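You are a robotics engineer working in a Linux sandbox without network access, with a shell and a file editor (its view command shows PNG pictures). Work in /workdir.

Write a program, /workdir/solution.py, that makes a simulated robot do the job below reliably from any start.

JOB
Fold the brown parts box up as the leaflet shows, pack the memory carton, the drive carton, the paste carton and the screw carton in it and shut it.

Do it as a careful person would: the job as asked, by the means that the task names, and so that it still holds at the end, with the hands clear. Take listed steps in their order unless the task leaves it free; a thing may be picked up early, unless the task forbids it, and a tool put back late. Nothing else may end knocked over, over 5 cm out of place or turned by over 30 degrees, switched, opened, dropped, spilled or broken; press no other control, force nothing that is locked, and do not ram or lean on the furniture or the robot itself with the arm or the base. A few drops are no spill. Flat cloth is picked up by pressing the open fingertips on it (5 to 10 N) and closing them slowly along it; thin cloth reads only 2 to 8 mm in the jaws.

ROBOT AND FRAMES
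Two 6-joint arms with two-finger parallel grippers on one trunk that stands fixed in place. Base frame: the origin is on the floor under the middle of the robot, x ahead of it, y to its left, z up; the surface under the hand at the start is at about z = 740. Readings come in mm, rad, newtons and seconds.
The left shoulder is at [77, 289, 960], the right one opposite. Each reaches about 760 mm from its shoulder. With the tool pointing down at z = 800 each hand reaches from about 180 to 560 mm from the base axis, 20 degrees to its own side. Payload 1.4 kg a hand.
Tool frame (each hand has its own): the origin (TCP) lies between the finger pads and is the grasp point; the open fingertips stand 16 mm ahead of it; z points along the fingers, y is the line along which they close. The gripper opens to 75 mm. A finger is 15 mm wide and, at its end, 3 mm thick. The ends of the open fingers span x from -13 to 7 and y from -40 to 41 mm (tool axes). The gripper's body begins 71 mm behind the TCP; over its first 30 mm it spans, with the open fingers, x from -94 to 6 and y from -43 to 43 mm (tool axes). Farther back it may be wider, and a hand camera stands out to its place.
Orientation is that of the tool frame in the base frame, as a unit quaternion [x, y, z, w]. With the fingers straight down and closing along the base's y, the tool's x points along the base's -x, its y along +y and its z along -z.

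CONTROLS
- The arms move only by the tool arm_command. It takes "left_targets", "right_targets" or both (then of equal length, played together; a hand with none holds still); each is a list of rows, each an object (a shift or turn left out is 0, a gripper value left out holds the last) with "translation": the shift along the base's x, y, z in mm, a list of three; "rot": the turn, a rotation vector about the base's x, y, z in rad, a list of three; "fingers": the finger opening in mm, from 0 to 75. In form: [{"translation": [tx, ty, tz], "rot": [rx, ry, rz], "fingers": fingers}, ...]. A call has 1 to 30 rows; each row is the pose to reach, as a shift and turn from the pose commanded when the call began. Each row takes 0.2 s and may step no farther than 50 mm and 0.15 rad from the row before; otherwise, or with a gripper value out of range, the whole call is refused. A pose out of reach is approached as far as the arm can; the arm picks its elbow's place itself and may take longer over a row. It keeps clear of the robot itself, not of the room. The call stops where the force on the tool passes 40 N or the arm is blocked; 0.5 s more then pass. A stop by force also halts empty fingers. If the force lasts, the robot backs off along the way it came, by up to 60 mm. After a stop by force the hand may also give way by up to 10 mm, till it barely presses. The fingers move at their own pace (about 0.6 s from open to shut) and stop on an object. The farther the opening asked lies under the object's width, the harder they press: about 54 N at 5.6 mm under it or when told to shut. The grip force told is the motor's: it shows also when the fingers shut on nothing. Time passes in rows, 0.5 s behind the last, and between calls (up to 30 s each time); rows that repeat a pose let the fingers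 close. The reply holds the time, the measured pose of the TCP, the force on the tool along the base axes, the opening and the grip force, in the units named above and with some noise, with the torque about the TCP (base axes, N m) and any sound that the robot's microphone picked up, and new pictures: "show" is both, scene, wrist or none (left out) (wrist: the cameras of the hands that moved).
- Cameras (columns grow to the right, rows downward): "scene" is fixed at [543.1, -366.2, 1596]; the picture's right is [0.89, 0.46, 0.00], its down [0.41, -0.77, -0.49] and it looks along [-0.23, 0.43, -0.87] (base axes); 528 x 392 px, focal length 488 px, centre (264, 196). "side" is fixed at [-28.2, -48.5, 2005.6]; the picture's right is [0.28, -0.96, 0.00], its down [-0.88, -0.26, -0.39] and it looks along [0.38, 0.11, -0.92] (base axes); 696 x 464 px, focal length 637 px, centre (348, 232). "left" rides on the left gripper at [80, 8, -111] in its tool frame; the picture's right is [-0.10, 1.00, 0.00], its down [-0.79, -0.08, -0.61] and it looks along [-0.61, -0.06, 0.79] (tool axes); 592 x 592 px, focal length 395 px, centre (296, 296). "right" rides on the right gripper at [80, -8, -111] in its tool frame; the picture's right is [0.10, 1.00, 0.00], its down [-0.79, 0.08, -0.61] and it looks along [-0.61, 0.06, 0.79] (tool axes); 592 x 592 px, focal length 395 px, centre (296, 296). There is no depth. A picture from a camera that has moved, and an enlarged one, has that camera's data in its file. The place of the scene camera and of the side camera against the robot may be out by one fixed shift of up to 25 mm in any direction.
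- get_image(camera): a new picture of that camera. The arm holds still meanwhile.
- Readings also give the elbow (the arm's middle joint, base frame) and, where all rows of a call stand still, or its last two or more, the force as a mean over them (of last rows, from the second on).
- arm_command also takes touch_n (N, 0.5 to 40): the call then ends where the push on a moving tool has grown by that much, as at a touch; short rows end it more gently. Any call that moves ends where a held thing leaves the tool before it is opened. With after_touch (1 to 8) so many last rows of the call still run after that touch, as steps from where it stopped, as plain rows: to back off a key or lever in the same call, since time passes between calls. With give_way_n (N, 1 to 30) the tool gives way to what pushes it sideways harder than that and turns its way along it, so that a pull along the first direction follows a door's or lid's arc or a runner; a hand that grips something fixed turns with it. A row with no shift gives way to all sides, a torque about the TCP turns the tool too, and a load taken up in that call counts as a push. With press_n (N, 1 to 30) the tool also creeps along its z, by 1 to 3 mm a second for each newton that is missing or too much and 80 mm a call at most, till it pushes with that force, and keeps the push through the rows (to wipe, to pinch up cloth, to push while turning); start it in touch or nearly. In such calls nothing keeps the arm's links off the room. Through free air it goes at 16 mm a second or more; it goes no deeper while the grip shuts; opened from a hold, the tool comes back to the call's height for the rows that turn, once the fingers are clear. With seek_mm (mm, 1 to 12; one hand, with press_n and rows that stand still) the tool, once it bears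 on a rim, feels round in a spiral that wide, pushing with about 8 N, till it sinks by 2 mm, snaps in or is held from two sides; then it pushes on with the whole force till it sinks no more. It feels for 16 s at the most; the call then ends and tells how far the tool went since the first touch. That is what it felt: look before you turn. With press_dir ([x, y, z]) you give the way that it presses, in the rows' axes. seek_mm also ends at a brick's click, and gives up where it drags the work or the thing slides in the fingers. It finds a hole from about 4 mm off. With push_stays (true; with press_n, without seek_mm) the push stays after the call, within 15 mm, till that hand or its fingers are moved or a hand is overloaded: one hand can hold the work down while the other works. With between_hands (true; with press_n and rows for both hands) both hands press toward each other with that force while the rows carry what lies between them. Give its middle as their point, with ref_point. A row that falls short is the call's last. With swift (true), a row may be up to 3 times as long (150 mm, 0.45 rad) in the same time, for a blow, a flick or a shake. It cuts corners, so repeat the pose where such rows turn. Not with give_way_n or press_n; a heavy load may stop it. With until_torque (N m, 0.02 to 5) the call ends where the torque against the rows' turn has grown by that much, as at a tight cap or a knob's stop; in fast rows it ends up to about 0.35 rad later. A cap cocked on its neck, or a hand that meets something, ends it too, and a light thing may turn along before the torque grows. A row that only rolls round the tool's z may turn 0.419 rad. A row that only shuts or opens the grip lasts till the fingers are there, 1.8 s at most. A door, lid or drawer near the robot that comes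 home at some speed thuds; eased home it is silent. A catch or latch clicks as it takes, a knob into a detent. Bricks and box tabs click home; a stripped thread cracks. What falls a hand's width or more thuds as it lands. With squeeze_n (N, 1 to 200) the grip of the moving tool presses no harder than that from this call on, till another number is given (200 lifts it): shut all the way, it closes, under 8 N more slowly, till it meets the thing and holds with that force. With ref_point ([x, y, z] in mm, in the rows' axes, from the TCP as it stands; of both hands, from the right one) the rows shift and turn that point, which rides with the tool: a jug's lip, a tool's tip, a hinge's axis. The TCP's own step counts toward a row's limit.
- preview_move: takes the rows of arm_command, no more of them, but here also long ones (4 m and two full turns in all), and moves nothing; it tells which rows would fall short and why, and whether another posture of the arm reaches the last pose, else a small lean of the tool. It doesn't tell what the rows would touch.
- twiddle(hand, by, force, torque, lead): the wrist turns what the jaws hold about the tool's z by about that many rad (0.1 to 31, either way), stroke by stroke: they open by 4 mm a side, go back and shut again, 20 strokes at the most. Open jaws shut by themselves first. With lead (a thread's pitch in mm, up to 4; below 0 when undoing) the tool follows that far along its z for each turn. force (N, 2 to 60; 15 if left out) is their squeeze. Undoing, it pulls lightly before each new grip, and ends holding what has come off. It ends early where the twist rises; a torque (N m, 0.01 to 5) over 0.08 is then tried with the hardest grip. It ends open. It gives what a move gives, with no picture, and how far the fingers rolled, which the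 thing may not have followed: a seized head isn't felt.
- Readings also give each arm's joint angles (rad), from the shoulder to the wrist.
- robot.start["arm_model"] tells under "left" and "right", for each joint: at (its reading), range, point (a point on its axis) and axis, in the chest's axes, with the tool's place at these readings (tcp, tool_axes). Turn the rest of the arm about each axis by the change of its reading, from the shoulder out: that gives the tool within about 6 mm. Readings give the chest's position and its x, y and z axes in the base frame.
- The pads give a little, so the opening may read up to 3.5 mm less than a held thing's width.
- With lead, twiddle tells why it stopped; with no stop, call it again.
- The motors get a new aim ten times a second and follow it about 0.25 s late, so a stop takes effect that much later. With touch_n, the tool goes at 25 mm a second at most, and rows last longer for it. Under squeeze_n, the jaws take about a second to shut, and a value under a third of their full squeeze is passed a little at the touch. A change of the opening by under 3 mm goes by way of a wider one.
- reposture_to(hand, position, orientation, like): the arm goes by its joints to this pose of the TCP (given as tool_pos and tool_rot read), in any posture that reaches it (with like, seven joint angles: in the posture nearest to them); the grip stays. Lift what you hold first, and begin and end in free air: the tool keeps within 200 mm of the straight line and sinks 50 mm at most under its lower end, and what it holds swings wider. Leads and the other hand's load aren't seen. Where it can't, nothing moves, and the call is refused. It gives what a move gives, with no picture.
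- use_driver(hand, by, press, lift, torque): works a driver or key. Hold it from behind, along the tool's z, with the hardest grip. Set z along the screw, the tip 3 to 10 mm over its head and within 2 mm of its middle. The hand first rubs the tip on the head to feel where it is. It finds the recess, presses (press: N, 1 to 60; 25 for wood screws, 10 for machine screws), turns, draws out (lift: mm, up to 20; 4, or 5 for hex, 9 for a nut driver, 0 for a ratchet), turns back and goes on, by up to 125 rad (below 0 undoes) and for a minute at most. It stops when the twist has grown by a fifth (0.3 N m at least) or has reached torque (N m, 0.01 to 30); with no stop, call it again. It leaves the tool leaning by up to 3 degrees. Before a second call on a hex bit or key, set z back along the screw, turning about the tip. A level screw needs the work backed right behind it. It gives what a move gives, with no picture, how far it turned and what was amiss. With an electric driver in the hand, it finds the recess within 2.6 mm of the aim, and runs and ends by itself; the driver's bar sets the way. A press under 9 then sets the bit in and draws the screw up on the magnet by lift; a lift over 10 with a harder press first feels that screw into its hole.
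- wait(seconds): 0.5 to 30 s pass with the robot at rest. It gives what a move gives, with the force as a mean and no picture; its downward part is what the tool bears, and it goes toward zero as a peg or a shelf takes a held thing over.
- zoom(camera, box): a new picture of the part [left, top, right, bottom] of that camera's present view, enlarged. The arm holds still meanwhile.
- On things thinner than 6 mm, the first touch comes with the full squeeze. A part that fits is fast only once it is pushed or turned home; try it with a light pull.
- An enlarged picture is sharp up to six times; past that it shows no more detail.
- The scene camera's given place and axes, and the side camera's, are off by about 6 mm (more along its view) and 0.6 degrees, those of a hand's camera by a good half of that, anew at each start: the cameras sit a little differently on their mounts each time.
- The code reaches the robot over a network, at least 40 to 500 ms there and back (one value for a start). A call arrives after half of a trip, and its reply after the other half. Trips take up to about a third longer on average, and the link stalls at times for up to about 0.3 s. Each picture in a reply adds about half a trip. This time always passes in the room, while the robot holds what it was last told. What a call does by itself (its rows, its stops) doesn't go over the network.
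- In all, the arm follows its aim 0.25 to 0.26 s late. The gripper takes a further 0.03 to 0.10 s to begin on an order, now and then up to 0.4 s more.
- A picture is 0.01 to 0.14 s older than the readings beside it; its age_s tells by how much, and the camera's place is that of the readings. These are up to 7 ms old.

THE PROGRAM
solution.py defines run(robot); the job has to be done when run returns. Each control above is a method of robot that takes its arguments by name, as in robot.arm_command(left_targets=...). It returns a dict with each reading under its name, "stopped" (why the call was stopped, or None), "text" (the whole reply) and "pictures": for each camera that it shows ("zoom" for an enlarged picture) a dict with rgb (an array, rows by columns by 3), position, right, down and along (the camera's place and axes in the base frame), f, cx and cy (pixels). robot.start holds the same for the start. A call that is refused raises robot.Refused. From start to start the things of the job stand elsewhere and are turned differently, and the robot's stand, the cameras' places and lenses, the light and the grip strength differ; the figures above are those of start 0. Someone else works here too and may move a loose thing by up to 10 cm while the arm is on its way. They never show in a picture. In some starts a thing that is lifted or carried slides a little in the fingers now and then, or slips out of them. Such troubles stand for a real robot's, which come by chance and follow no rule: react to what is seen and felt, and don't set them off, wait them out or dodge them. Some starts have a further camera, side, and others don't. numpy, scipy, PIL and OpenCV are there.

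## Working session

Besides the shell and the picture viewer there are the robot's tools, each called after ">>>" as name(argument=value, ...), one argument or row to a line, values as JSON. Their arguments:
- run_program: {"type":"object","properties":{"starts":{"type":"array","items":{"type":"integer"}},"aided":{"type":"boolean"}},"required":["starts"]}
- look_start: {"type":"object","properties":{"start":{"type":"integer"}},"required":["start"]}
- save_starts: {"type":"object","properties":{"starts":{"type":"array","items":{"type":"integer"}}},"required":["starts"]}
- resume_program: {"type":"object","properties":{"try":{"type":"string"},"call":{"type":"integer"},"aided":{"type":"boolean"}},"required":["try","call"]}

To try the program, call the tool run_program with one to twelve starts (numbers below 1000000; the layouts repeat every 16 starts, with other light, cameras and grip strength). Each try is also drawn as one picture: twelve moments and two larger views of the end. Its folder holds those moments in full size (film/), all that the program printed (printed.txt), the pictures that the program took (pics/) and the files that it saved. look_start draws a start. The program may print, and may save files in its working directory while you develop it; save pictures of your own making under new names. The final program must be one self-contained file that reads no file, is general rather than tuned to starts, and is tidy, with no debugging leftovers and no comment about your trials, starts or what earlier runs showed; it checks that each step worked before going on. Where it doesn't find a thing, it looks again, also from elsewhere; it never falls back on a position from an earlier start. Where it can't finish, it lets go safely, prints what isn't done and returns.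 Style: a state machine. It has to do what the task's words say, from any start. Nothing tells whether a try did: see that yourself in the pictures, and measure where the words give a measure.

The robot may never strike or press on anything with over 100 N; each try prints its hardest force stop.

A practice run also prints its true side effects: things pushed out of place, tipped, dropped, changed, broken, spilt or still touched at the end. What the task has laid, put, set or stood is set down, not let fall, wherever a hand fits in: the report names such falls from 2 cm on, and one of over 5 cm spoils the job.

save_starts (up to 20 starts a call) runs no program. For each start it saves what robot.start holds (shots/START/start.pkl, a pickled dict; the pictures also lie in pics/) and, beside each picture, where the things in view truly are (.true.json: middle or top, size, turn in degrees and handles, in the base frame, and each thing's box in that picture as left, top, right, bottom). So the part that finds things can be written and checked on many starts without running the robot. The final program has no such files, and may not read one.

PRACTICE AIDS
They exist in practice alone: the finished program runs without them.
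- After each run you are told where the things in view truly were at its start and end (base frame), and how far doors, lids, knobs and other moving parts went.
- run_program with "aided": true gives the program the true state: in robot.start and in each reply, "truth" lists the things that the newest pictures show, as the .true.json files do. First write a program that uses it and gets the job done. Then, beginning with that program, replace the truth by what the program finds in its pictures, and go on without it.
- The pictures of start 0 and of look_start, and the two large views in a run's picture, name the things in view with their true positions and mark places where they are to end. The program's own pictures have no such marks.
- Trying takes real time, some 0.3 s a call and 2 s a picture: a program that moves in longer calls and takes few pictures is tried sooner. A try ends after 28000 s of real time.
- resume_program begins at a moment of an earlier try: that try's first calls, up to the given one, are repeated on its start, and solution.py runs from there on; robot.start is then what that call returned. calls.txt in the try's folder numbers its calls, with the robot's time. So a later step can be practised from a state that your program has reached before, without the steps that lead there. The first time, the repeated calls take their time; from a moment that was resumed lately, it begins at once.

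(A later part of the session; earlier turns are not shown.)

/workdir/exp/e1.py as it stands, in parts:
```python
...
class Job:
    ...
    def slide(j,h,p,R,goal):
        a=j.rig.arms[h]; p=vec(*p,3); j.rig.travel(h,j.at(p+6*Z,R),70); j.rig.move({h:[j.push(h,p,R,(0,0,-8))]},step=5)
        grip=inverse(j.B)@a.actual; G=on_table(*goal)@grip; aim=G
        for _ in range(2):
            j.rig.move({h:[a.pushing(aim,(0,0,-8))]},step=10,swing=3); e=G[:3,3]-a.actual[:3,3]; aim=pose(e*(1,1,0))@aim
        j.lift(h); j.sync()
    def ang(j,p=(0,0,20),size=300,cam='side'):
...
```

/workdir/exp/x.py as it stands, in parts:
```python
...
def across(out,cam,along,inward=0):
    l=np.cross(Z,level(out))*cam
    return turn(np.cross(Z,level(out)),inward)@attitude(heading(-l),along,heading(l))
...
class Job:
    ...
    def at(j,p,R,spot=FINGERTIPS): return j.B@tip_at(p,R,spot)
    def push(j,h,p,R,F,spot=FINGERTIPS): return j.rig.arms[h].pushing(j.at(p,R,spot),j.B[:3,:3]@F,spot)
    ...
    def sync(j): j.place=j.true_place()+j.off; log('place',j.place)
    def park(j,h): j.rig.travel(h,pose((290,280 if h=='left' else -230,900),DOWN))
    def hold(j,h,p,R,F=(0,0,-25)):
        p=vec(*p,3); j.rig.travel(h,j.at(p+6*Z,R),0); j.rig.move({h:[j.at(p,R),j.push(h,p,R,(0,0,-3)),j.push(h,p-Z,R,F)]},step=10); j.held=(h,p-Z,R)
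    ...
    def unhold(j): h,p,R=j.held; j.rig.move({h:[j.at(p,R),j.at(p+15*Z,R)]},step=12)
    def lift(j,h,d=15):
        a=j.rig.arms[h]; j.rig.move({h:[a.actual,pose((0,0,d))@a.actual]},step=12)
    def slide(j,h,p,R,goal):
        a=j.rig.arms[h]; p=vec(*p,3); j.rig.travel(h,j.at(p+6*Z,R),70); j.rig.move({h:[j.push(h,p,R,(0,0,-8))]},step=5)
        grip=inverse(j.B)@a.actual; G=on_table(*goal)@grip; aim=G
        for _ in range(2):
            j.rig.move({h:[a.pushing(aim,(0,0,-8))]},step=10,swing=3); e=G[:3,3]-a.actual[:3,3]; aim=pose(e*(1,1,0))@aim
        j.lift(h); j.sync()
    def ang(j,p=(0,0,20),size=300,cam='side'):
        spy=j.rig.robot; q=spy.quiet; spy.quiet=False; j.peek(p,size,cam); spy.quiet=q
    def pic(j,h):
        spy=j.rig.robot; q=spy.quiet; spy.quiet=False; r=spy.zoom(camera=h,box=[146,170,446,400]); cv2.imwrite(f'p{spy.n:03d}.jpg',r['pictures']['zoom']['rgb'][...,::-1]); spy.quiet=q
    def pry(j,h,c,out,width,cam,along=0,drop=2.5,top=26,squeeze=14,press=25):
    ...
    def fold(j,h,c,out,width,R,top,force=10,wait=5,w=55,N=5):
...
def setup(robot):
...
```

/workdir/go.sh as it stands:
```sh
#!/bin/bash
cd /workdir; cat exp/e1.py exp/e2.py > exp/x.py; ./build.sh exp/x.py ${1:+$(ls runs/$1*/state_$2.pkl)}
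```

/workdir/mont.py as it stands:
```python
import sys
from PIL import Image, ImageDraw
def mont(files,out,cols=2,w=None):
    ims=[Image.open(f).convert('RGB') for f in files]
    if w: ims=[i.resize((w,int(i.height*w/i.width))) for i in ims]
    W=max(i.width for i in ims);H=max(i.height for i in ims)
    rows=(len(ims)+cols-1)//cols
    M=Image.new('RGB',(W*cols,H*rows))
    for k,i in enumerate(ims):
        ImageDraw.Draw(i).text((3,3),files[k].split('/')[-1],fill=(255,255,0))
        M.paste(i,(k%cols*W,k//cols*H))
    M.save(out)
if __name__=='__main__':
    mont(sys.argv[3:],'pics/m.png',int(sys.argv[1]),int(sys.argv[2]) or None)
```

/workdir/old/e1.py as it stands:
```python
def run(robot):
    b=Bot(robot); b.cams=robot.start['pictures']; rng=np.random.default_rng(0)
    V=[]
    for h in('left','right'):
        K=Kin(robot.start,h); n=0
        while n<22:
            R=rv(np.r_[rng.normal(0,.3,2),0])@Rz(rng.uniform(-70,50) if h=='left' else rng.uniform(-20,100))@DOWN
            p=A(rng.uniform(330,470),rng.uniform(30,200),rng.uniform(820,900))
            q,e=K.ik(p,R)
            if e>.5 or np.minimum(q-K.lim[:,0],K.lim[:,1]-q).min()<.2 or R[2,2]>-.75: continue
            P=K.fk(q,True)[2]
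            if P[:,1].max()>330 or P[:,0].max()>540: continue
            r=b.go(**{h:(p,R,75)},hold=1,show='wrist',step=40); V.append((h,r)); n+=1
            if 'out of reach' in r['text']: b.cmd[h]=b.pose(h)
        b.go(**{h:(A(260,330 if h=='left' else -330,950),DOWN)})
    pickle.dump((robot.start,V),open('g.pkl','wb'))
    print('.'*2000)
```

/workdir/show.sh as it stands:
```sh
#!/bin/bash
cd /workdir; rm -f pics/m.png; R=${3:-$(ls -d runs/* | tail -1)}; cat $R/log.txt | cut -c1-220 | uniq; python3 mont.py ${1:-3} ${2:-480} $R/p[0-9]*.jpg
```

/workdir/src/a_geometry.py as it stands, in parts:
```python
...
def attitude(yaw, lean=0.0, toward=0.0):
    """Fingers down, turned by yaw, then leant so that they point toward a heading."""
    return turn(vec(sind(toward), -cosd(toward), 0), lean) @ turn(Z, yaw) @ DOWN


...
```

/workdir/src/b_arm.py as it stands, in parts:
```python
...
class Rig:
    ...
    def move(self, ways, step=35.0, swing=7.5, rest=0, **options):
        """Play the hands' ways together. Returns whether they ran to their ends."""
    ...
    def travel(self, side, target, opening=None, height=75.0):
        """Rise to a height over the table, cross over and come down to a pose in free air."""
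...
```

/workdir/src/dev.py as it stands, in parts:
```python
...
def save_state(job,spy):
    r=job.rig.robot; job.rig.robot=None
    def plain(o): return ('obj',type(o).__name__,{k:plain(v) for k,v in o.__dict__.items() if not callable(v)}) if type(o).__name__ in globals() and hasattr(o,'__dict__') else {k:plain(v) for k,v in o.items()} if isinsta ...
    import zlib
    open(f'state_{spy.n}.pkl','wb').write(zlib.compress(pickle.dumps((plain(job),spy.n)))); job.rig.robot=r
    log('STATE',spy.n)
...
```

>>> resume_program(
  try="054_start3",
  call=234,
  aided=true,
)

```text
start 3: the program ran to its end; ended at 475 s after 22 calls; force stops 0; side effects: parcel is still touched; picture: runs/055_start3/film.png
truly, at the start (base frame, mm): brown parts box middle [459.0, 149.0, 741.0], turned -1.0 degrees; memory carton middle [562.0, -151.0, 749.0], turned 95.0 degrees; brown parts box inside top [459.0, 151.0, 743.0], turned -1.0 degrees; drive carton middle [674.0, -203.0, 749.0], turned 27.0 degrees; paste carton middle [597.0, -272.0, 750.0], turned 3.0 degrees; screw carton middle [416.0, -141.0, 750.0], turned 48.0 degrees; yellow tray middle [455.0, -330.0, 752.0], turned -90.0 degrees; brown parts box left side middle [347.0, 151.0, 741.0], turned to -0.0 degrees (shut 90.0, open 0.0); brown parts box left front ear middle [346.0, 53.0, 741.0], turned to -0.0 degrees (shut 90.0, open 0.0); thumb screw middle [433.0, -440.0, 789.0], turned -90.0 degrees; brown parts box left back ear middle [349.0, 247.0, 741.0], turned to 0.0 degrees (shut 90.0, open 0.0); brown parts box front wall middle [457.0, 53.0, 741.0], turned to -0.0 degrees (shut 90.0, open 0.0); thumb screw middle [517.0, -440.0, 789.0], turned -90.0 degrees; brown parts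 box inner wall middle [457.0, -2.0, 741.0], turned to 0.0 degrees (shut 90.0, open 0.0); brown parts box wall top middle [457.0, 25.0, 741.0], turned to -0.0 degrees (shut 90.0, open 0.0); cracked fan middle [565.0, -335.0, 747.0], turned -82.0 degrees
truly, at the end (base frame, mm): brown parts box middle [435.0, 151.0, 741.0], turned 4.0 degrees; memory carton middle [562.0, -151.0, 749.0], turned 95.0 degrees; brown parts box inside top [435.0, 153.0, 743.0], turned 4.0 degrees; drive carton middle [674.0, -203.0, 749.0], turned 27.0 degrees; paste carton middle [597.0, -272.0, 750.0], turned 3.0 degrees; screw carton middle [416.0, -141.0, 750.0], turned 48.0 degrees; brown parts box back wall middle [428.0, 247.0, 742.0], turned to 0.4 degrees (shut 90.0, open 0.0); brown parts box right back ear middle [488.0, 223.0, 765.0], turned to 90.7 degrees (shut 90.0, open 0.0); brown parts box left back ear middle [371.0, 215.0, 766.0], turned to 90.0 degrees (shut 90.0, open 0.0); brown parts box right side middle [521.0, 158.0, 766.0], turned to 91.5 degrees (shut 90.0, open 0.0); brown parts box left side middle [349.0, 145.0, 766.0], turned to 89.4 degrees (shut 90.0, open 0.0); brown parts box inner wall middle [440.0, 87.0, 769.0], turned to 108.2 degrees (shut 90.0, open 0.0); brown parts box lid middle [421.0, 338.0, 742.0], turned to -0.4 degrees (shut 90.0, open 0.0); brown parts box front wall middle [440.0, 80.0, 766.0], turned to 89.8 degrees (shut 90.0, open 0.0); brown parts box wall top middle [440.0, 83.0, 792.0], turned to 69.7 degrees (shut 90.0, open 0.0); brown parts box right front ear middle [497.0, 87.0, 765.0], turned to 89.6 degrees (shut 90.0, open 0.0)
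truly, parts that move: brown parts box left side turns from 90 (shut) to 0 (open) degrees: -0 at the start, -0 to 91.9 on the way, 89.4 at the end; brown parts box left front ear turns from 90 (shut) to 0 (open) degrees: -0 at the start, -0 to 90.7 on the way, 89.6 at the end; brown parts box left back ear turns from 90 (shut) to 0 (open) degrees: 0 at the start, 0 to 90.1 on the way, 90 at the end; brown parts box front wall turns from 90 (shut) to 0 (open) degrees: -0 at the start, -0 to 90.5 on the way, 89.8 at the end; brown parts box inner wall turns from 90 (shut) to 0 (open) degrees: 0 at the start, 0 to 109.8 on the way, 108.2 at the end; brown parts box wall top turns from 90 (shut) to 0 (open) degrees: -0 at the start, -0.7 to 97.6 on the way, 69.7 at the end; brown parts box back wall turns from 90 (shut) to 0 (open) degrees: 0.3 at the start, 0.3 to 0.4 on the way, 0.4 at the end; brown parts box right back ear turns from 90 (shut) to 0 (open) degrees: 90.7 at the start, 90.7 to 90.7 on the way, 90.7 at the end
```

```bash
cd /workdir; ./show.sh 4 400
```

```text
 #235 452s r tip(2.5,-204.7,26.0) lag(-0,1,2) F(0,0,2) g49.9/0
 #236 456s r tip(1.3,-74.0,82.1) lag(4,-3,6) F(-4,-9,4) g49.8/0
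 #237 457s r tip(0.7,-61.5,54.1) lag(6,6,8) F(1,-0,6) g49.9/0
 #238 458s r tip(-1.6,-68.3,28.4) lag(9,16,8) F(2,4,4) g50.2/1
 #239 461s r tip(-2.1,-59.9,17.2) lag(0,-0,7) F(1,2,9) g23.7/5
 #240 T LS=90 RS=92 LF=90 RF=90 LB=90 RB=91 FW=89 WT=98 IW=60 (435,151,741,4,0)
 #241 462s r tip(-2.4,-59.8,16.7) lag(-3,-1,4) F(-5,-5,6) g21.1/16
 #242 T LS=89 RS=92 LF=90 RF=90 LB=90 RB=91 FW=90 WT=89 IW=72 (435,151,741,4,0)
 #243 463s r tip(-2.2,-61.1,16.6) lag(-3,-1,4) F(2,1,7) g19.0/24
 #244 T LS=89 RS=92 LF=90 RF=90 LB=90 RB=91 FW=90 WT=82 IW=82 (435,151,741,4,0)
 #245 465s r tip(-1.6,-62.7,16.4) lag(-2,-1,3) F(1,2,7) g16.3/26
 #246 T LS=89 RS=92 LF=90 RF=90 LB=90 RB=91 FW=90 WT=75 IW=93 (435,151,741,4,0)
 #247 466s r tip(-2.2,-64.9,16.3) lag(-3,-2,3) F(-3,-3,7) g11.2/11
 #248 T LS=89 RS=92 LF=90 RF=90 LB=90 RB=91 FW=90 WT=70 IW=106 (435,151,741,4,0)
 #249 467s r tip(-1.1,-66.3,16.5) lag(-2,-3,4) F(-3,-4,7) g9.4/18
 #250 T LS=89 RS=92 LF=90 RF=90 LB=90 RB=91 FW=90 WT=69 IW=109 (435,151,741,4,0)
 #251 469s r tip(-1.6,-66.1,16.5) lag(-2,-3,4) F(-4,-5,6) g8.5/48
 #252 T LS=89 RS=92 LF=90 RF=90 LB=90 RB=91 FW=90 WT=70 IW=110 (435,151,741,4,0)
 #253 471s r tip(-1.7,-66.3,66.7) lag(-2,2,-3) F(0,-1,-2) g29.4/0
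 #254 475s r tip(-169.3,-369.4,144.5) lag(0,1,1) F(4,2,0) g29.4/0
 #255 T LS=89 RS=92 RF=90 LB=90 RB=91 FW=90 WT=70 IW=108 (435,151,741,4,0)
place [432.9 151.2   4.1]
STATE 256
```

View /workdir/pics/m.png

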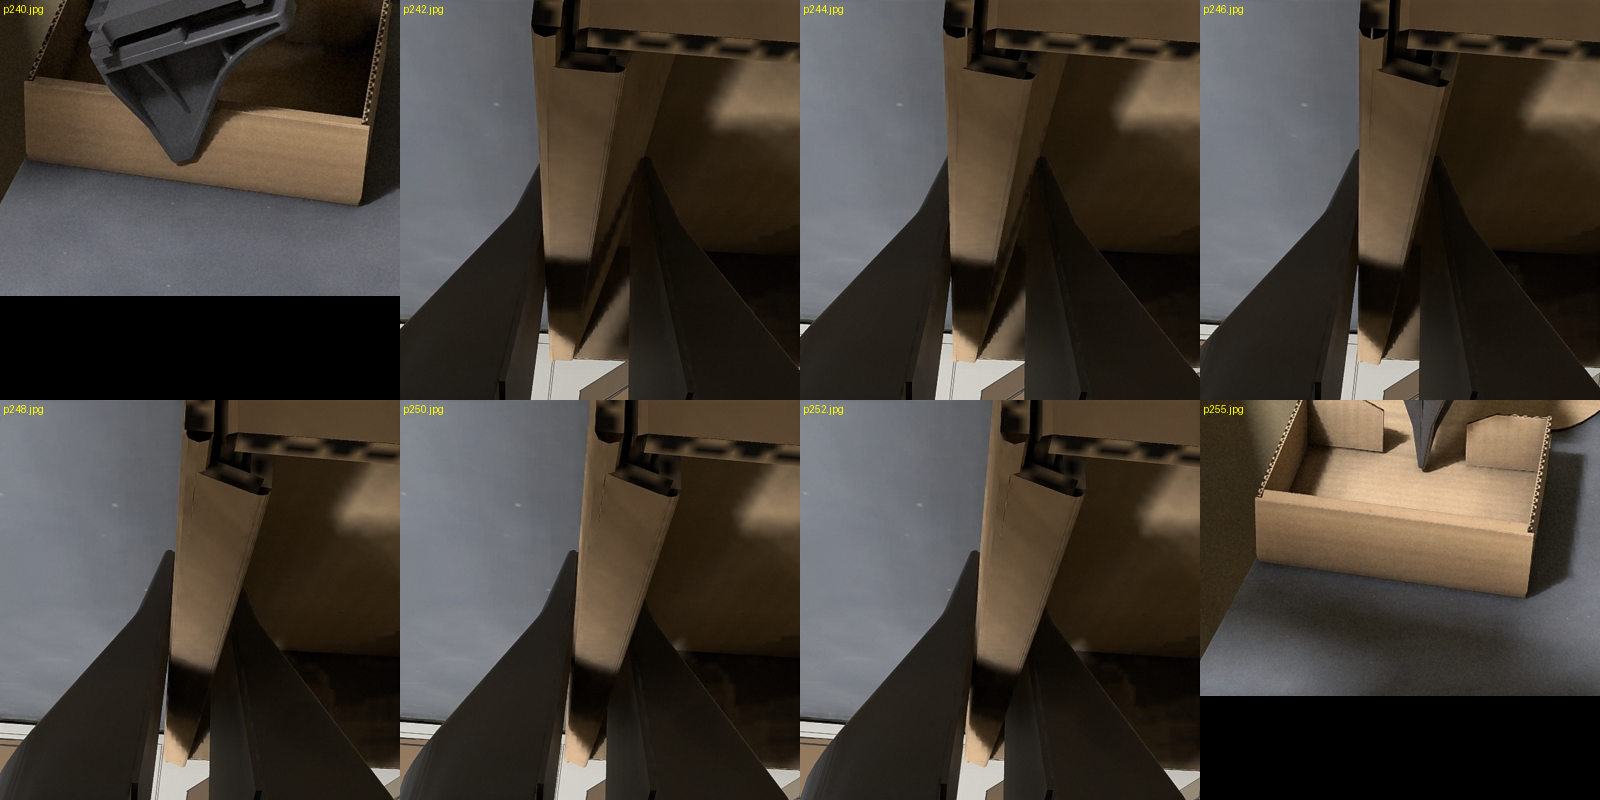

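```bash
cd /workdir
cp exp/e2.py exp/roll1.py
cat > exp/e2.py <<'E'
def run(robot):
    j,spy=setup(robot); rig=j.rig; h='right'; R=across(-90,-1,-28,0); u=0
    rig.travel(h,j.at((u,-67,62),R),0)
    for f in (8,16,26):
        rig.move({h:[j.push(h,(u,-67,56),R,(0,0,-f))]},step=5,rest=2); j.pic(h)
    j.lift(h); j.pic(h)
    rig.travel(h,j.at((u,-68,24),R),26); rig.move({h:[0]},squeeze_n=12); j.pic(h)
    rig.move({h:[j.push(h,(u,-68,14),R,(0,0,-22))]},step=3,rest=2); j.pic(h)
    rig.move({h:[j.at((u,-68,16),R),26]},squeeze_n=200); j.pic(h); j.park(h); j.ang((0,-60,20),250,'scene'); j.sync(); save_state(j,spy)
E
./go.sh 055 256; python3 dry.py
```

```text
dry ok 275
```

>>> resume_program(
  try="055_start3",
  call=256,
  aided=true,
)

```text
start 3: the program ran to its end; ended at 500 s after 19 calls; force stops 0; side effects: parcel is still touched; picture: runs/056_start3/film.png
truly, at the start (base frame, mm): brown parts box middle [459.0, 149.0, 741.0], turned -1.0 degrees; memory carton middle [562.0, -151.0, 749.0], turned 95.0 degrees; brown parts box inside top [459.0, 151.0, 743.0], turned -1.0 degrees; drive carton middle [674.0, -203.0, 749.0], turned 27.0 degrees; paste carton middle [597.0, -272.0, 750.0], turned 3.0 degrees; screw carton middle [416.0, -141.0, 750.0], turned 48.0 degrees; yellow tray middle [455.0, -330.0, 752.0], turned -90.0 degrees; brown parts box left side middle [347.0, 151.0, 741.0], turned to -0.0 degrees (shut 90.0, open 0.0); brown parts box left front ear middle [346.0, 53.0, 741.0], turned to -0.0 degrees (shut 90.0, open 0.0); thumb screw middle [433.0, -440.0, 789.0], turned -90.0 degrees; brown parts box left back ear middle [349.0, 247.0, 741.0], turned to 0.0 degrees (shut 90.0, open 0.0); brown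 parts box front wall middle [457.0, 53.0, 741.0], turned to -0.0 degrees (shut 90.0, open 0.0); thumb screw middle [517.0, -440.0, 789.0], turned -90.0 degrees; brown parts box inner wall middle [457.0, -2.0, 741.0], turned to 0.0 degrees (shut 90.0, open 0.0); brown parts box wall top middle [457.0, 25.0, 741.0], turned to -0.0 degrees (shut 90.0, open 0.0); cracked fan middle [565.0, -335.0, 747.0], turned -82.0 degrees
truly, at the end (base frame, mm): brown parts box middle [435.0, 151.0, 741.0], turned 4.0 degrees; memory carton middle [562.0, -151.0, 749.0], turned 95.0 degrees; brown parts box inside top [435.0, 153.0, 743.0], turned 4.0 degrees; drive carton middle [674.0, -203.0, 749.0], turned 27.0 degrees; paste carton middle [597.0, -272.0, 750.0], turned 3.0 degrees; screw carton middle [416.0, -141.0, 750.0], turned 48.0 degrees; brown parts box back wall middle [428.0, 247.0, 742.0], turned to 0.4 degrees (shut 90.0, open 0.0); brown parts box right back ear middle [488.0, 223.0, 765.0], turned to 90.6 degrees (shut 90.0, open 0.0); brown parts box left back ear middle [371.0, 215.0, 766.0], turned to 90.0 degrees (shut 90.0, open 0.0); brown parts box right side middle [521.0, 158.0, 766.0], turned to 91.5 degrees (shut 90.0, open 0.0); brown parts box left side middle [349.0, 145.0, 766.0], turned to 89.3 degrees (shut 90.0, open 0.0); brown parts box inner wall middle [440.0, 87.0, 767.0], turned to 98.7 degrees (shut 90.0, open 0.0); brown parts box lid middle [421.0, 338.0, 742.0], turned to -0.4 degrees (shut 90.0, open 0.0); brown parts box front wall middle [441.0, 80.0, 766.0], turned to 89.5 degrees (shut 90.0, open 0.0); brown parts box wall top middle [440.0, 83.0, 791.0], turned to 80.3 degrees (shut 90.0, open 0.0); brown parts box right front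 ear middle [497.0, 87.0, 765.0], turned to 89.6 degrees (shut 90.0, open 0.0)
truly, parts that move: brown parts box left side turns from 90 (shut) to 0 (open) degrees: -0 at the start, -0 to 90.1 on the way, 89.3 at the end; brown parts box left front ear turns from 90 (shut) to 0 (open) degrees: -0 at the start, -0 to 90.7 on the way, 89.6 at the end; brown parts box left back ear turns from 90 (shut) to 0 (open) degrees: 0 at the start, 0 to 90.1 on the way, 90 at the end; brown parts box front wall turns from 90 (shut) to 0 (open) degrees: -0 at the start, -0 to 90.5 on the way, 89.5 at the end; brown parts box inner wall turns from 90 (shut) to 0 (open) degrees: 0 at the start, 0 to 109.8 on the way, 98.7 at the end; brown parts box wall top turns from 90 (shut) to 0 (open) degrees: -0 at the start, -0 to 97.6 on the way, 80.3 at the end; brown parts box back wall turns from 90 (shut) to 0 (open) degrees: 0.3 at the start, 0.3 to 0.4 on the way, 0.4 at the end; brown parts box right back ear turns from 90 (shut) to 0 (open) degrees: 90.7 at the start, 90.6 to 90.7 on the way, 90.6 at the end
```

```bash
cd /workdir; ./show.sh 4 400
```

```text
 #257 478s r tip(-1.7,-66.3,65.8) lag(-2,1,4) F(2,2,1) g0.0/38
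 #258 480s r tip(-7.1,-71.3,54.4) lag(5,4,9) F(-5,-5,6) g0.0/39
 #259 T LS=89 RS=92 LF=90 RF=90 LB=90 RB=91 FW=90 WT=70 IW=108 (435,151,741,4,0)
 #260 482s r tip(-8.5,-71.7,52.6) lag(15,13,16) F(1,2,15) g0.0/39
 #261 T LS=89 RS=92 LF=90 RF=90 LB=90 RB=91 FW=90 WT=70 IW=108 (435,151,741,4,0)
 #262 484s r tip(-12.3,-73.4,48.7) lag(26,23,23) F(2,2,21) g0.0/39
 #263 T LS=89 RS=92 LF=90 RF=90 LB=90 RB=91 FW=90 WT=70 IW=108 (435,151,741,4,0)
 #264 486s r tip(-12.0,-74.0,62.1) lag(0,-0,-2) F(2,3,-1) g0.0/39
 #265 T LS=89 RS=92 LF=90 RF=90 LB=90 RB=91 FW=90 WT=70 IW=108 (435,151,741,4,0)
 #266 487s r tip(-1.1,-66.6,25.8) lag(-1,1,2) F(-1,-0,2) g25.9/0
 #267 489s r tip(-1.5,-66.4,24.5) lag(-2,1,1) F(-4,-5,1) g9.4/17
 #268 T LS=89 RS=92 LF=90 RF=90 LB=90 RB=91 FW=90 WT=70 IW=109 (435,151,741,4,0)
 #269 494s r tip(-7.0,-70.6,14.0) lag(26,24,26) F(-2,-0,25) g9.3/16
   !#269 heard: click, click
 #270 T LS=89 RS=92 LF=90 RF=90 LB=90 RB=91 FW=90 WT=81 IW=100 (435,151,741,4,0)
 #271 496s r tip(-1.0,-68.8,18.2) lag(-1,-1,2) F(-3,-2,1) g25.8/0
 #272 T LS=89 RS=92 LF=90 RF=90 LB=90 RB=91 FW=90 WT=80 IW=99 (435,151,741,4,0)
 #273 500s r tip(-169.4,-371.2,143.0) lag(0,-1,-1) F(3,0,-0) g25.8/0
 #274 T LS=89 RS=92 RF=90 LB=90 RB=91 FW=90 WT=80 IW=99 (435,151,741,4,0)
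place [432.9 151.2   4.1]
STATE 275
```

View /workdir/pics/m.png

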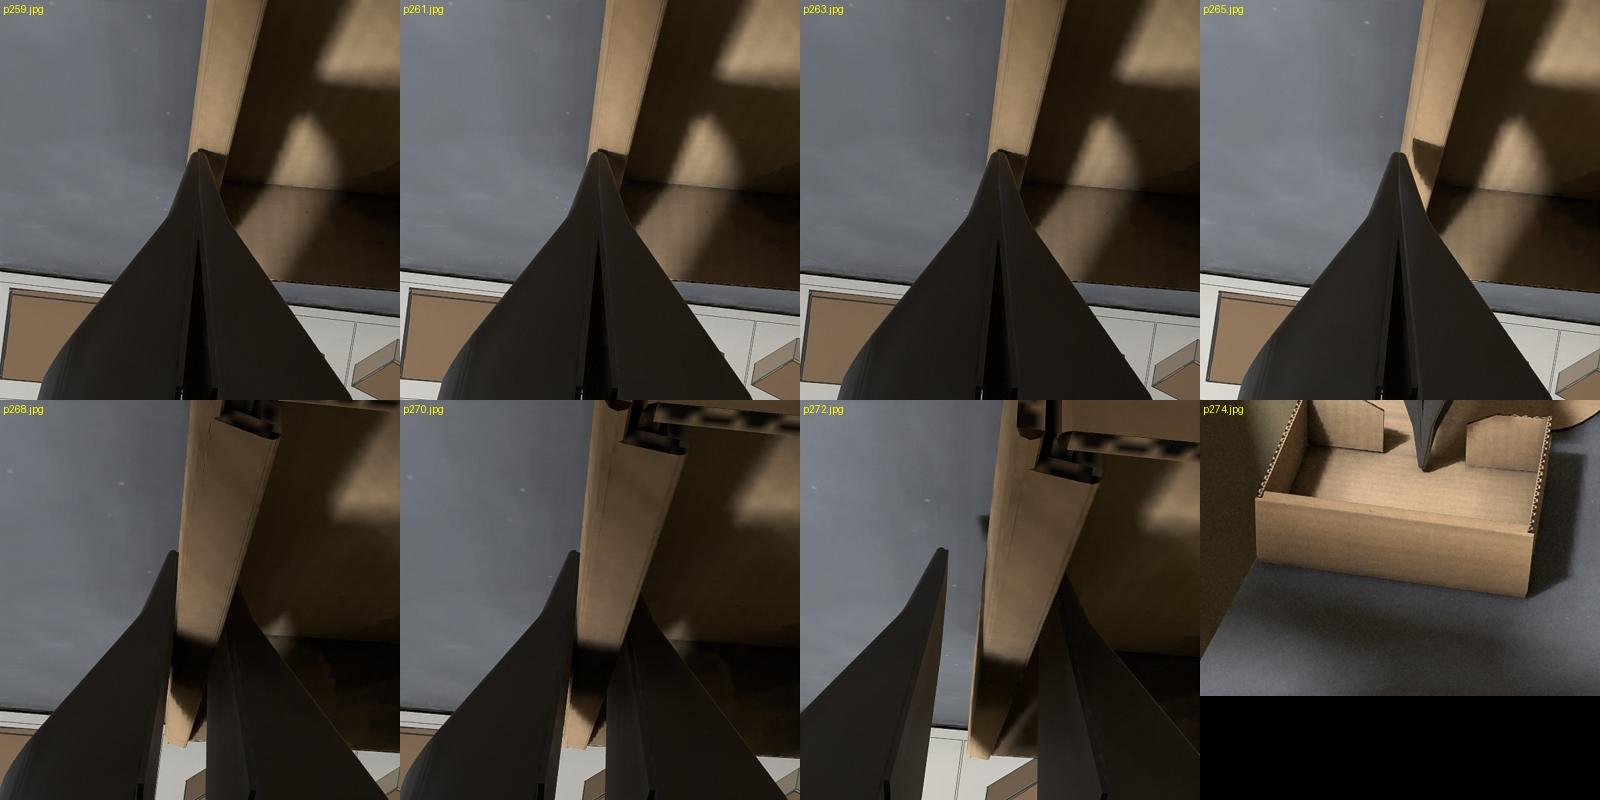

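```bash
cd /workdir
cat > exp/e2.py <<'E'
def run(robot):
    j,spy=setup(robot); rig=j.rig; spy.quiet=True
    j.unhold(); j.slide('left',(0,20),attitude(0,10,-30),(435,40,0)); j.ang((0,100,20),450,'scene')
    j.pry('left',(-81.5,202),180,41,-1); j.pry('left',(81.5,202),0,41,-1); j.sync(); j.pry('left',(0,253),90,41,1)
    j.park('left'); j.ang((0,200,20),300,'scene'); j.sync(); save_state(j,spy)
    j.hold('right',(20,140),attitude(20,48,90),(0,0,-25))
    j.fold('left',(-81.5,212),180,41,across(180,1,25,6),105,4,2)
    j.park('left'); j.unhold(); j.hold('right',(-40,140),attitude(20,48,90),(0,0,-25))
    j.fold('left',(81.5,212),0,41,across(0,1,-25,6),105,4,2)
    j.park('left'); j.unhold(); j.sync(); j.hold('right',(0,150),attitude(20,52,90),(0,0,-28)); save_state(j,spy)
    j.fold('left',(0,253),90,41,across(90,1,0,15),168,8,5,w=25)
    j.park('left'); j.unhold(); j.park('right'); j.ang((0,200,20),300,'scene'); j.sync(); save_state(j,spy)
E
./go.sh 056 275; python3 dry.py
```

```text
Traceback (most recent call last):
  File "/workdir/solution.py", line 841, in run
    j.hold('right',(20,140),attitude(20,48,90),(0,0,-25))
    ~~~~~~^^^^^^^^^^^^^^^^^^^^^^^^^^^^^^^^^^^^^^^^^^^^^^^
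  File "/workdir/solution.py", line 728, in hold
    p=vec(*p,3); j.rig.travel(h,j.at(p+6*Z,R),0); j.rig.move({h:[j.at(p,R),j.push(h,p,R,(0,0,-3)),j.push(h,p-Z,R,F)]},step=10); j.held=(h,p-Z,R)
                 ~~~~~~~~~~~~^^^^^^^^^^^^^^^^^^^
  File "/workdir/solution.py", line 329, in travel
    if not self.move({side: way}):
           ~~~~~~~~~^^^^^^^^^^^^^
  File "/workdir/solution.py", line 274, in move
    rows = self.rows(ways, step, swing)
  File "/workdir/solution.py", line 267, in rows
    raise Trouble(f"the {side} hand can't reach {np.round(target[:3, 3])}")
<run_path>.Trouble: the right hand can't reach [420. 220. 829.]
```

```bash
cd /workdir; sed -i 's/        j.lift(h); j.sync()/        j.lift(h); j.place=vec(*goal); j.sync()/' exp/e1.py; ./go.sh 056 275; python3 dry.py
```

```text
dry ok 347
```

>>> resume_program(
  try="056_start3",
  call=275,
  aided=true,
)

```text
start 3: the program crashed; ended at 534 s after 21 calls; force stops 0; side effects: parcel on the floor; picture: runs/057_start3/film.png
truly, at the start (base frame, mm): brown parts box middle [459.0, 149.0, 741.0], turned -1.0 degrees; memory carton middle [562.0, -151.0, 749.0], turned 95.0 degrees; brown parts box inside top [459.0, 151.0, 743.0], turned -1.0 degrees; drive carton middle [674.0, -203.0, 749.0], turned 27.0 degrees; paste carton middle [597.0, -272.0, 750.0], turned 3.0 degrees; screw carton middle [416.0, -141.0, 750.0], turned 48.0 degrees; yellow tray middle [455.0, -330.0, 752.0], turned -90.0 degrees; brown parts box left side middle [347.0, 151.0, 741.0], turned to -0.0 degrees (shut 90.0, open 0.0); brown parts box left front ear middle [346.0, 53.0, 741.0], turned to -0.0 degrees (shut 90.0, open 0.0); thumb screw middle [433.0, -440.0, 789.0],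 turned -90.0 degrees; brown parts box left back ear middle [349.0, 247.0, 741.0], turned to 0.0 degrees (shut 90.0, open 0.0); brown parts box front wall middle [457.0, 53.0, 741.0], turned to -0.0 degrees (shut 90.0, open 0.0); thumb screw middle [517.0, -440.0, 789.0], turned -90.0 degrees; brown parts box inner wall middle [457.0, -2.0, 741.0], turned to 0.0 degrees (shut 90.0, open 0.0); brown parts box wall top middle [457.0, 25.0, 741.0], turned to -0.0 degrees (shut 90.0, open 0.0); cracked fan middle [565.0, -335.0, 747.0], turned -82.0 degrees
truly, at the end (base frame, mm): brown parts box middle [330.0, 213.0, 1.0], turned -104.0 degrees; memory carton middle [562.0, -151.0, 749.0], turned 95.0 degrees; brown parts box inside top [332.0, 213.0, 3.0], turned -104.0 degrees; drive carton middle [674.0, -203.0, 749.0], turned 27.0 degrees; paste carton middle [597.0, -272.0, 750.0], turned 3.0 degrees; screw carton middle [416.0, -141.0, 750.0], turned 48.0 degrees; yellow tray middle [455.0, -330.0, 752.0], turned -90.0 degrees; thumb screw middle [433.0, -440.0, 789.0], turned -90.0 degrees; leaflet middle [794.0, 144.0, 873.0], turned -92.0 degrees; thumb screw middle [517.0, -440.0, 789.0], turned -90.0 degrees; cracked fan middle [565.0, -335.0, 747.0], turned -82.0 degrees; black fan middle [475.0, -484.0, 775.0], turned -90.0 degrees; red shroud middle [475.0, -520.0, 787.0], turned -90.0 degrees; graphics card middle [471.0, -517.0, 766.0], turned -90.0 degrees; black fan middle [475.0, -556.0, 775.0], turned -90.0 degrees; thumb screw middle [433.0, -600.0, 789.0], turned -90.0 degrees
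truly, parts that move: brown parts box left side turns from 90 (shut) to 0 (open) degrees: -0 at the start, -0 to 89.4 on the way, 89.3 at the end; brown parts box left front ear turns from 90 (shut) to 0 (open) degrees: -0 at the start, -0 to 89.6 on the way, 89.6 at the end; brown parts box left back ear turns from 90 (shut) to 0 (open) degrees: 0 at the start, 0 to 90 on the way, 50.3 at the end; brown parts box front wall turns from 90 (shut) to 0 (open) degrees: -0 at the start, -0 to 89.9 on the way, 89.5 at the end; brown parts box inner wall turns from 90 (shut) to 0 (open) degrees: 0 at the start, 0 to 108.8 on the way, 98.7 at the end; brown parts box wall top turns from 90 (shut) to 0 (open) degrees: -0 at the start, -0 to 80.8 on the way, 80.3 at the end; brown parts box back wall turns from 90 (shut) to 0 (open) degrees: 0.4 at the start, -0.9 to 0.4 on the way, -0.9 at the end; brown parts box right back ear turns from 90 (shut) to 0 (open) degrees: 90.7 at the start, 90.2 to 90.7 on the way, 90.2 at the end
Traceback (most recent call last):
  File "solution.py", line 839, in run
    j.pry('left',(-81.5,202),180,41,-1); j.pry('left',(81.5,202),0,41,-1); j.sync(); j.pry('left',(0,253),90,41,1)
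                                                                                     ~~~~~^^^^^^^^^^^^^^^^^^^^^^^^
  File "solution.py", line 748, in pry
    rig.travel(h,j.at(p+8*Z,R,inner),w,height=40)
    ~~~~~~~~~~^^^^^^^^^^^^^^^^^^^^^^^^^^^^^^^^^^^
  File "solution.py", line 329, in travel
    if not self.move({side: way}):
           ~~~~~~~~~^^^^^^^^^^^^^
  File "solution.py", line 274, in move
    rows = self.rows(ways, step, swing)
  File "solution.py", line 267, in rows
    raise Trouble(f"the {side} hand can't reach {np.round(target[:3, 3])}")
<run_path>.Trouble: the left hand can't reach [536. 199. 795.]
```

```bash
cd /workdir; ./show.sh 5 320
```

```text
place [432.9  64.2  -0.5]
 #283 T LS=89 RS=92 LF=90 LB=90 RB=90 FW=90 WT=80 IW=99 (435,64,742,0,0)
down (-82.1,201.4,0.0) (-131.4,201.4,-1.3) [-0.4  1.1 23.1]
shut (-84.9,202.1,-0.0) (-118.9,202.2,-1.6) 34.1
 #289 T LS=89 RS=92 LB=50 RB=90 IW=99 (314,183,631,-73,72)
   !#290 heard: thud
down (79.0,204.6,-2.1) (127.5,204.4,-4.0) [-6.6  0.7 19.9]
shut (93.5,204.2,-3.1) (127.3,204.1,-3.6) 33.8
 #295 T (330,213,1,-104,0)
place [ 327.9  213.2 -103.9]
```

View /workdir/pics/m.png

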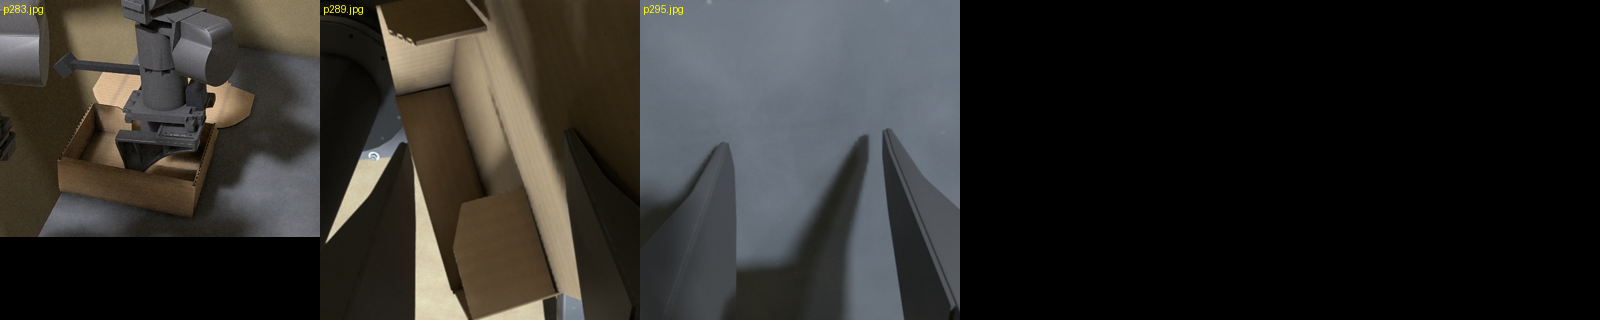

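```bash
cd /workdir; sed -i 's/,w,height=40)/,w)/' exp/e1.py; ./go.sh 056 275; python3 dry.py
```

```text
dry ok 347
```

>>> resume_program(
  try="056_start3",
  call=275,
  aided=true,
)

```text
start 3: the program ran to its end; ended at 669 s after 85 calls; force stops 0; side effects: none; picture: runs/058_start3/film.png
truly, at the start (base frame, mm): brown parts box middle [459.0, 149.0, 741.0], turned -1.0 degrees; memory carton middle [562.0, -151.0, 749.0], turned 95.0 degrees; brown parts box inside top [459.0, 151.0, 743.0], turned -1.0 degrees; drive carton middle [674.0, -203.0, 749.0], turned 27.0 degrees; paste carton middle [597.0, -272.0, 750.0], turned 3.0 degrees; screw carton middle [416.0, -141.0, 750.0], turned 48.0 degrees; yellow tray middle [455.0, -330.0, 752.0], turned -90.0 degrees; brown parts box left side middle [347.0, 151.0, 741.0], turned to -0.0 degrees (shut 90.0, open 0.0); brown parts box left front ear middle [346.0, 53.0, 741.0], turned to -0.0 degrees (shut 90.0, open 0.0); thumb screw middle [433.0, -440.0, 789.0], turned -90.0 degrees; brown parts box left back ear middle [349.0, 247.0, 741.0], turned to 0.0 degrees (shut 90.0, open 0.0); brown parts box front wall middle [457.0, 53.0, 741.0], turned to -0.0 degrees (shut 90.0, open 0.0); thumb screw middle [517.0, -440.0, 789.0], turned -90.0 degrees; brown parts box inner wall middle [457.0, -2.0, 741.0], turned to 0.0 degrees (shut 90.0, open 0.0); brown parts box wall top middle [457.0, 25.0, 741.0], turned to -0.0 degrees (shut 90.0, open 0.0); cracked fan middle [565.0, -335.0, 747.0], turned -82.0 degrees
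truly, at the end (base frame, mm): brown parts box middle [436.0, 63.0, 741.0], turned 1.0 degrees; memory carton middle [562.0, -151.0, 749.0], turned 95.0 degrees; brown parts box inside top [436.0, 65.0, 743.0], turned 1.0 degrees; drive carton middle [674.0, -203.0, 749.0], turned 27.0 degrees; paste carton middle [597.0, -272.0, 750.0], turned 3.0 degrees; screw carton middle [416.0, -141.0, 750.0], turned 48.0 degrees; brown parts box left lid wing middle [341.0, 252.0, 757.0], turned to 56.3 degrees (shut 90.0, open 0.0); brown parts box lid flap middle [433.0, 314.0, 761.0], turned to 99.1 degrees (shut 90.0, open 0.0); brown parts box lid middle [434.0, 251.0, 742.0], turned to -0.0 degrees (shut 90.0, open 0.0); brown parts box left back ear middle [377.0, 131.0, 765.0], turned to 90.1 degrees (shut 90.0, open 0.0); brown parts box back wall middle [435.0, 160.0, 742.0], turned to 0.0 degrees (shut 90.0, open 0.0); yellow tray middle [455.0, -330.0, 752.0], turned -90.0 degrees; brown parts box left side middle [350.0, 62.0, 766.0], turned to 91.5 degrees (shut 90.0, open 0.0); brown parts box right lid wing middle [528.0, 255.0, 755.0], turned to 48.4 degrees (shut 90.0, open 0.0); brown parts box left front ear middle [381.0, -6.0, 765.0], turned to 89.6 degrees (shut 90.0, open 0.0); thumb screw middle [433.0, -440.0, 789.0], turned -90.0 degrees
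truly, parts that move: brown parts box left side turns from 90 (shut) to 0 (open) degrees: -0 at the start, -0 to 91.6 on the way, 91.5 at the end; brown parts box left front ear turns from 90 (shut) to 0 (open) degrees: -0 at the start, -0 to 89.6 on the way, 89.6 at the end; brown parts box left back ear turns from 90 (shut) to 0 (open) degrees: 0 at the start, 0 to 99.1 on the way, 90.1 at the end; brown parts box front wall turns from 90 (shut) to 0 (open) degrees: -0 at the start, -0 to 89.5 on the way, 89.5 at the end; brown parts box inner wall turns from 90 (shut) to 0 (open) degrees: 0 at the start, 0 to 98.7 on the way, 98.7 at the end; brown parts box wall top turns from 90 (shut) to 0 (open) degrees: -0 at the start, -0 to 80.3 on the way, 80.3 at the end; brown parts box back wall turns from 90 (shut) to 0 (open) degrees: 0.4 at the start, -0.2 to 0.4 on the way, 0 at the end; brown parts box right back ear turns from 90 (shut) to 0 (open) degrees: 90.7 at the start, 90.2 to 99.3 on the way, 90.9 at the end
```

```bash
cd /workdir; ./show.sh 5 320
```

```text
place [432.9  64.2  -0.5]
 #283 T LS=89 RS=92 LF=90 LB=90 RB=90 FW=90 WT=80 IW=99 (435,64,742,0,0)
down (-84.4,201.2,-0.0) (-133.7,201.0,-1.3) [-1.5  1.2 24.1]
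shut (-84.7,201.9,-0.2) (-127.5,201.6,-1.5) 42.9
up (-80.3,201.1,0.7) (-118.3,201.0,17.1) 41.4 [-2.3  0.8 25. ]
held 41.3
 #289 T LS=89 RS=92 LB=90 RB=90 LW=28 (435,64,742,0,0)
 #292 T LS=89 RS=92 LB=90 RB=90 LW=11 (435,64,742,0,0)
down (77.5,203.2,-1.1) (126.8,203.2,-3.3) [ 1.4  0.7 21.2]
shut (78.0,203.0,-1.1) (122.1,202.9,-3.5) 44.2
up (71.8,203.9,-3.3) (111.0,203.6,12.4) 42.2 [ 3.2 -1.4 20.7]
held 42.1
 #298 T LS=89 RS=92 LB=90 RB=90 LW=11 RW=29 (435,64,742,0,0)
 #301 T LS=89 RS=92 LB=90 RB=90 LW=11 RW=11 (435,64,742,0,0)
place [432.9  64.2   0.1]
down (1.9,251.5,-0.4) (1.9,300.8,-2.2) [ 2.8  0.3 21.4]
shut (1.9,251.8,-0.6) (1.8,298.8,-2.2) 47.0
up (2.2,248.4,0.1) (2.1,290.1,17.7) 45.3 [-1.9  0.4 25.6]
held 45.3
 #308 T RS=92 LB=90 RB=90 FL=31 LW=11 RW=11 (435,64,742,0,0)
 #311 T LF=90 LB=90 RB=90 FL=13 LW=11 RW=11 (435,64,742,0,0)
 #313 T LS=89 LF=90 LB=90 RB=90 FL=13 LW=11 (435,64,742,0,0)
place [432.9  64.2   0.1]
STATE 314
dz -5.0 [-106.5  214.3   26.1] 11.0
 #324 T LS=89 RS=91 LB=90 RB=93 IW=99 FL=13 LW=104 RW=12 (437,65,741,1,0)
 #326 T LS=89 RS=91 LB=90 RB=93 IW=99 FL=13 LW=56 RW=12 (437,65,741,1,0)
dz -0.6 [106.7 212.6  23.7] 16.9
 #338 T LS=92 RS=91 LB=99 RB=91 IW=99 FL=13 LW=56 RW=93 (437,65,742,1,0)
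 #340 T LS=92 RS=91 LB=99 RB=91 IW=99 FL=13 LW=56 RW=48 (437,65,742,1,0)
place [434.9  64.2   1.2]
STATE 345
dz -1.0 [  0.6 281.2  26.2] 9.5
 #353 T LS=92 RS=92 LB=90 RB=99 IW=99 FL=169 LW=56 RW=48 (436,63,741,1,0)
 #355 T LS=92 RS=92 LB=90 RB=99 IW=99 FL=99 LW=56 RW=48 (436,63,741,1,0)
 #359 T LS=92 LF=90 LB=90 FL=99 LW=56 RW=48 (436,63,741,1,0)
place [433.9  63.2   0.7]
STATE 360
```

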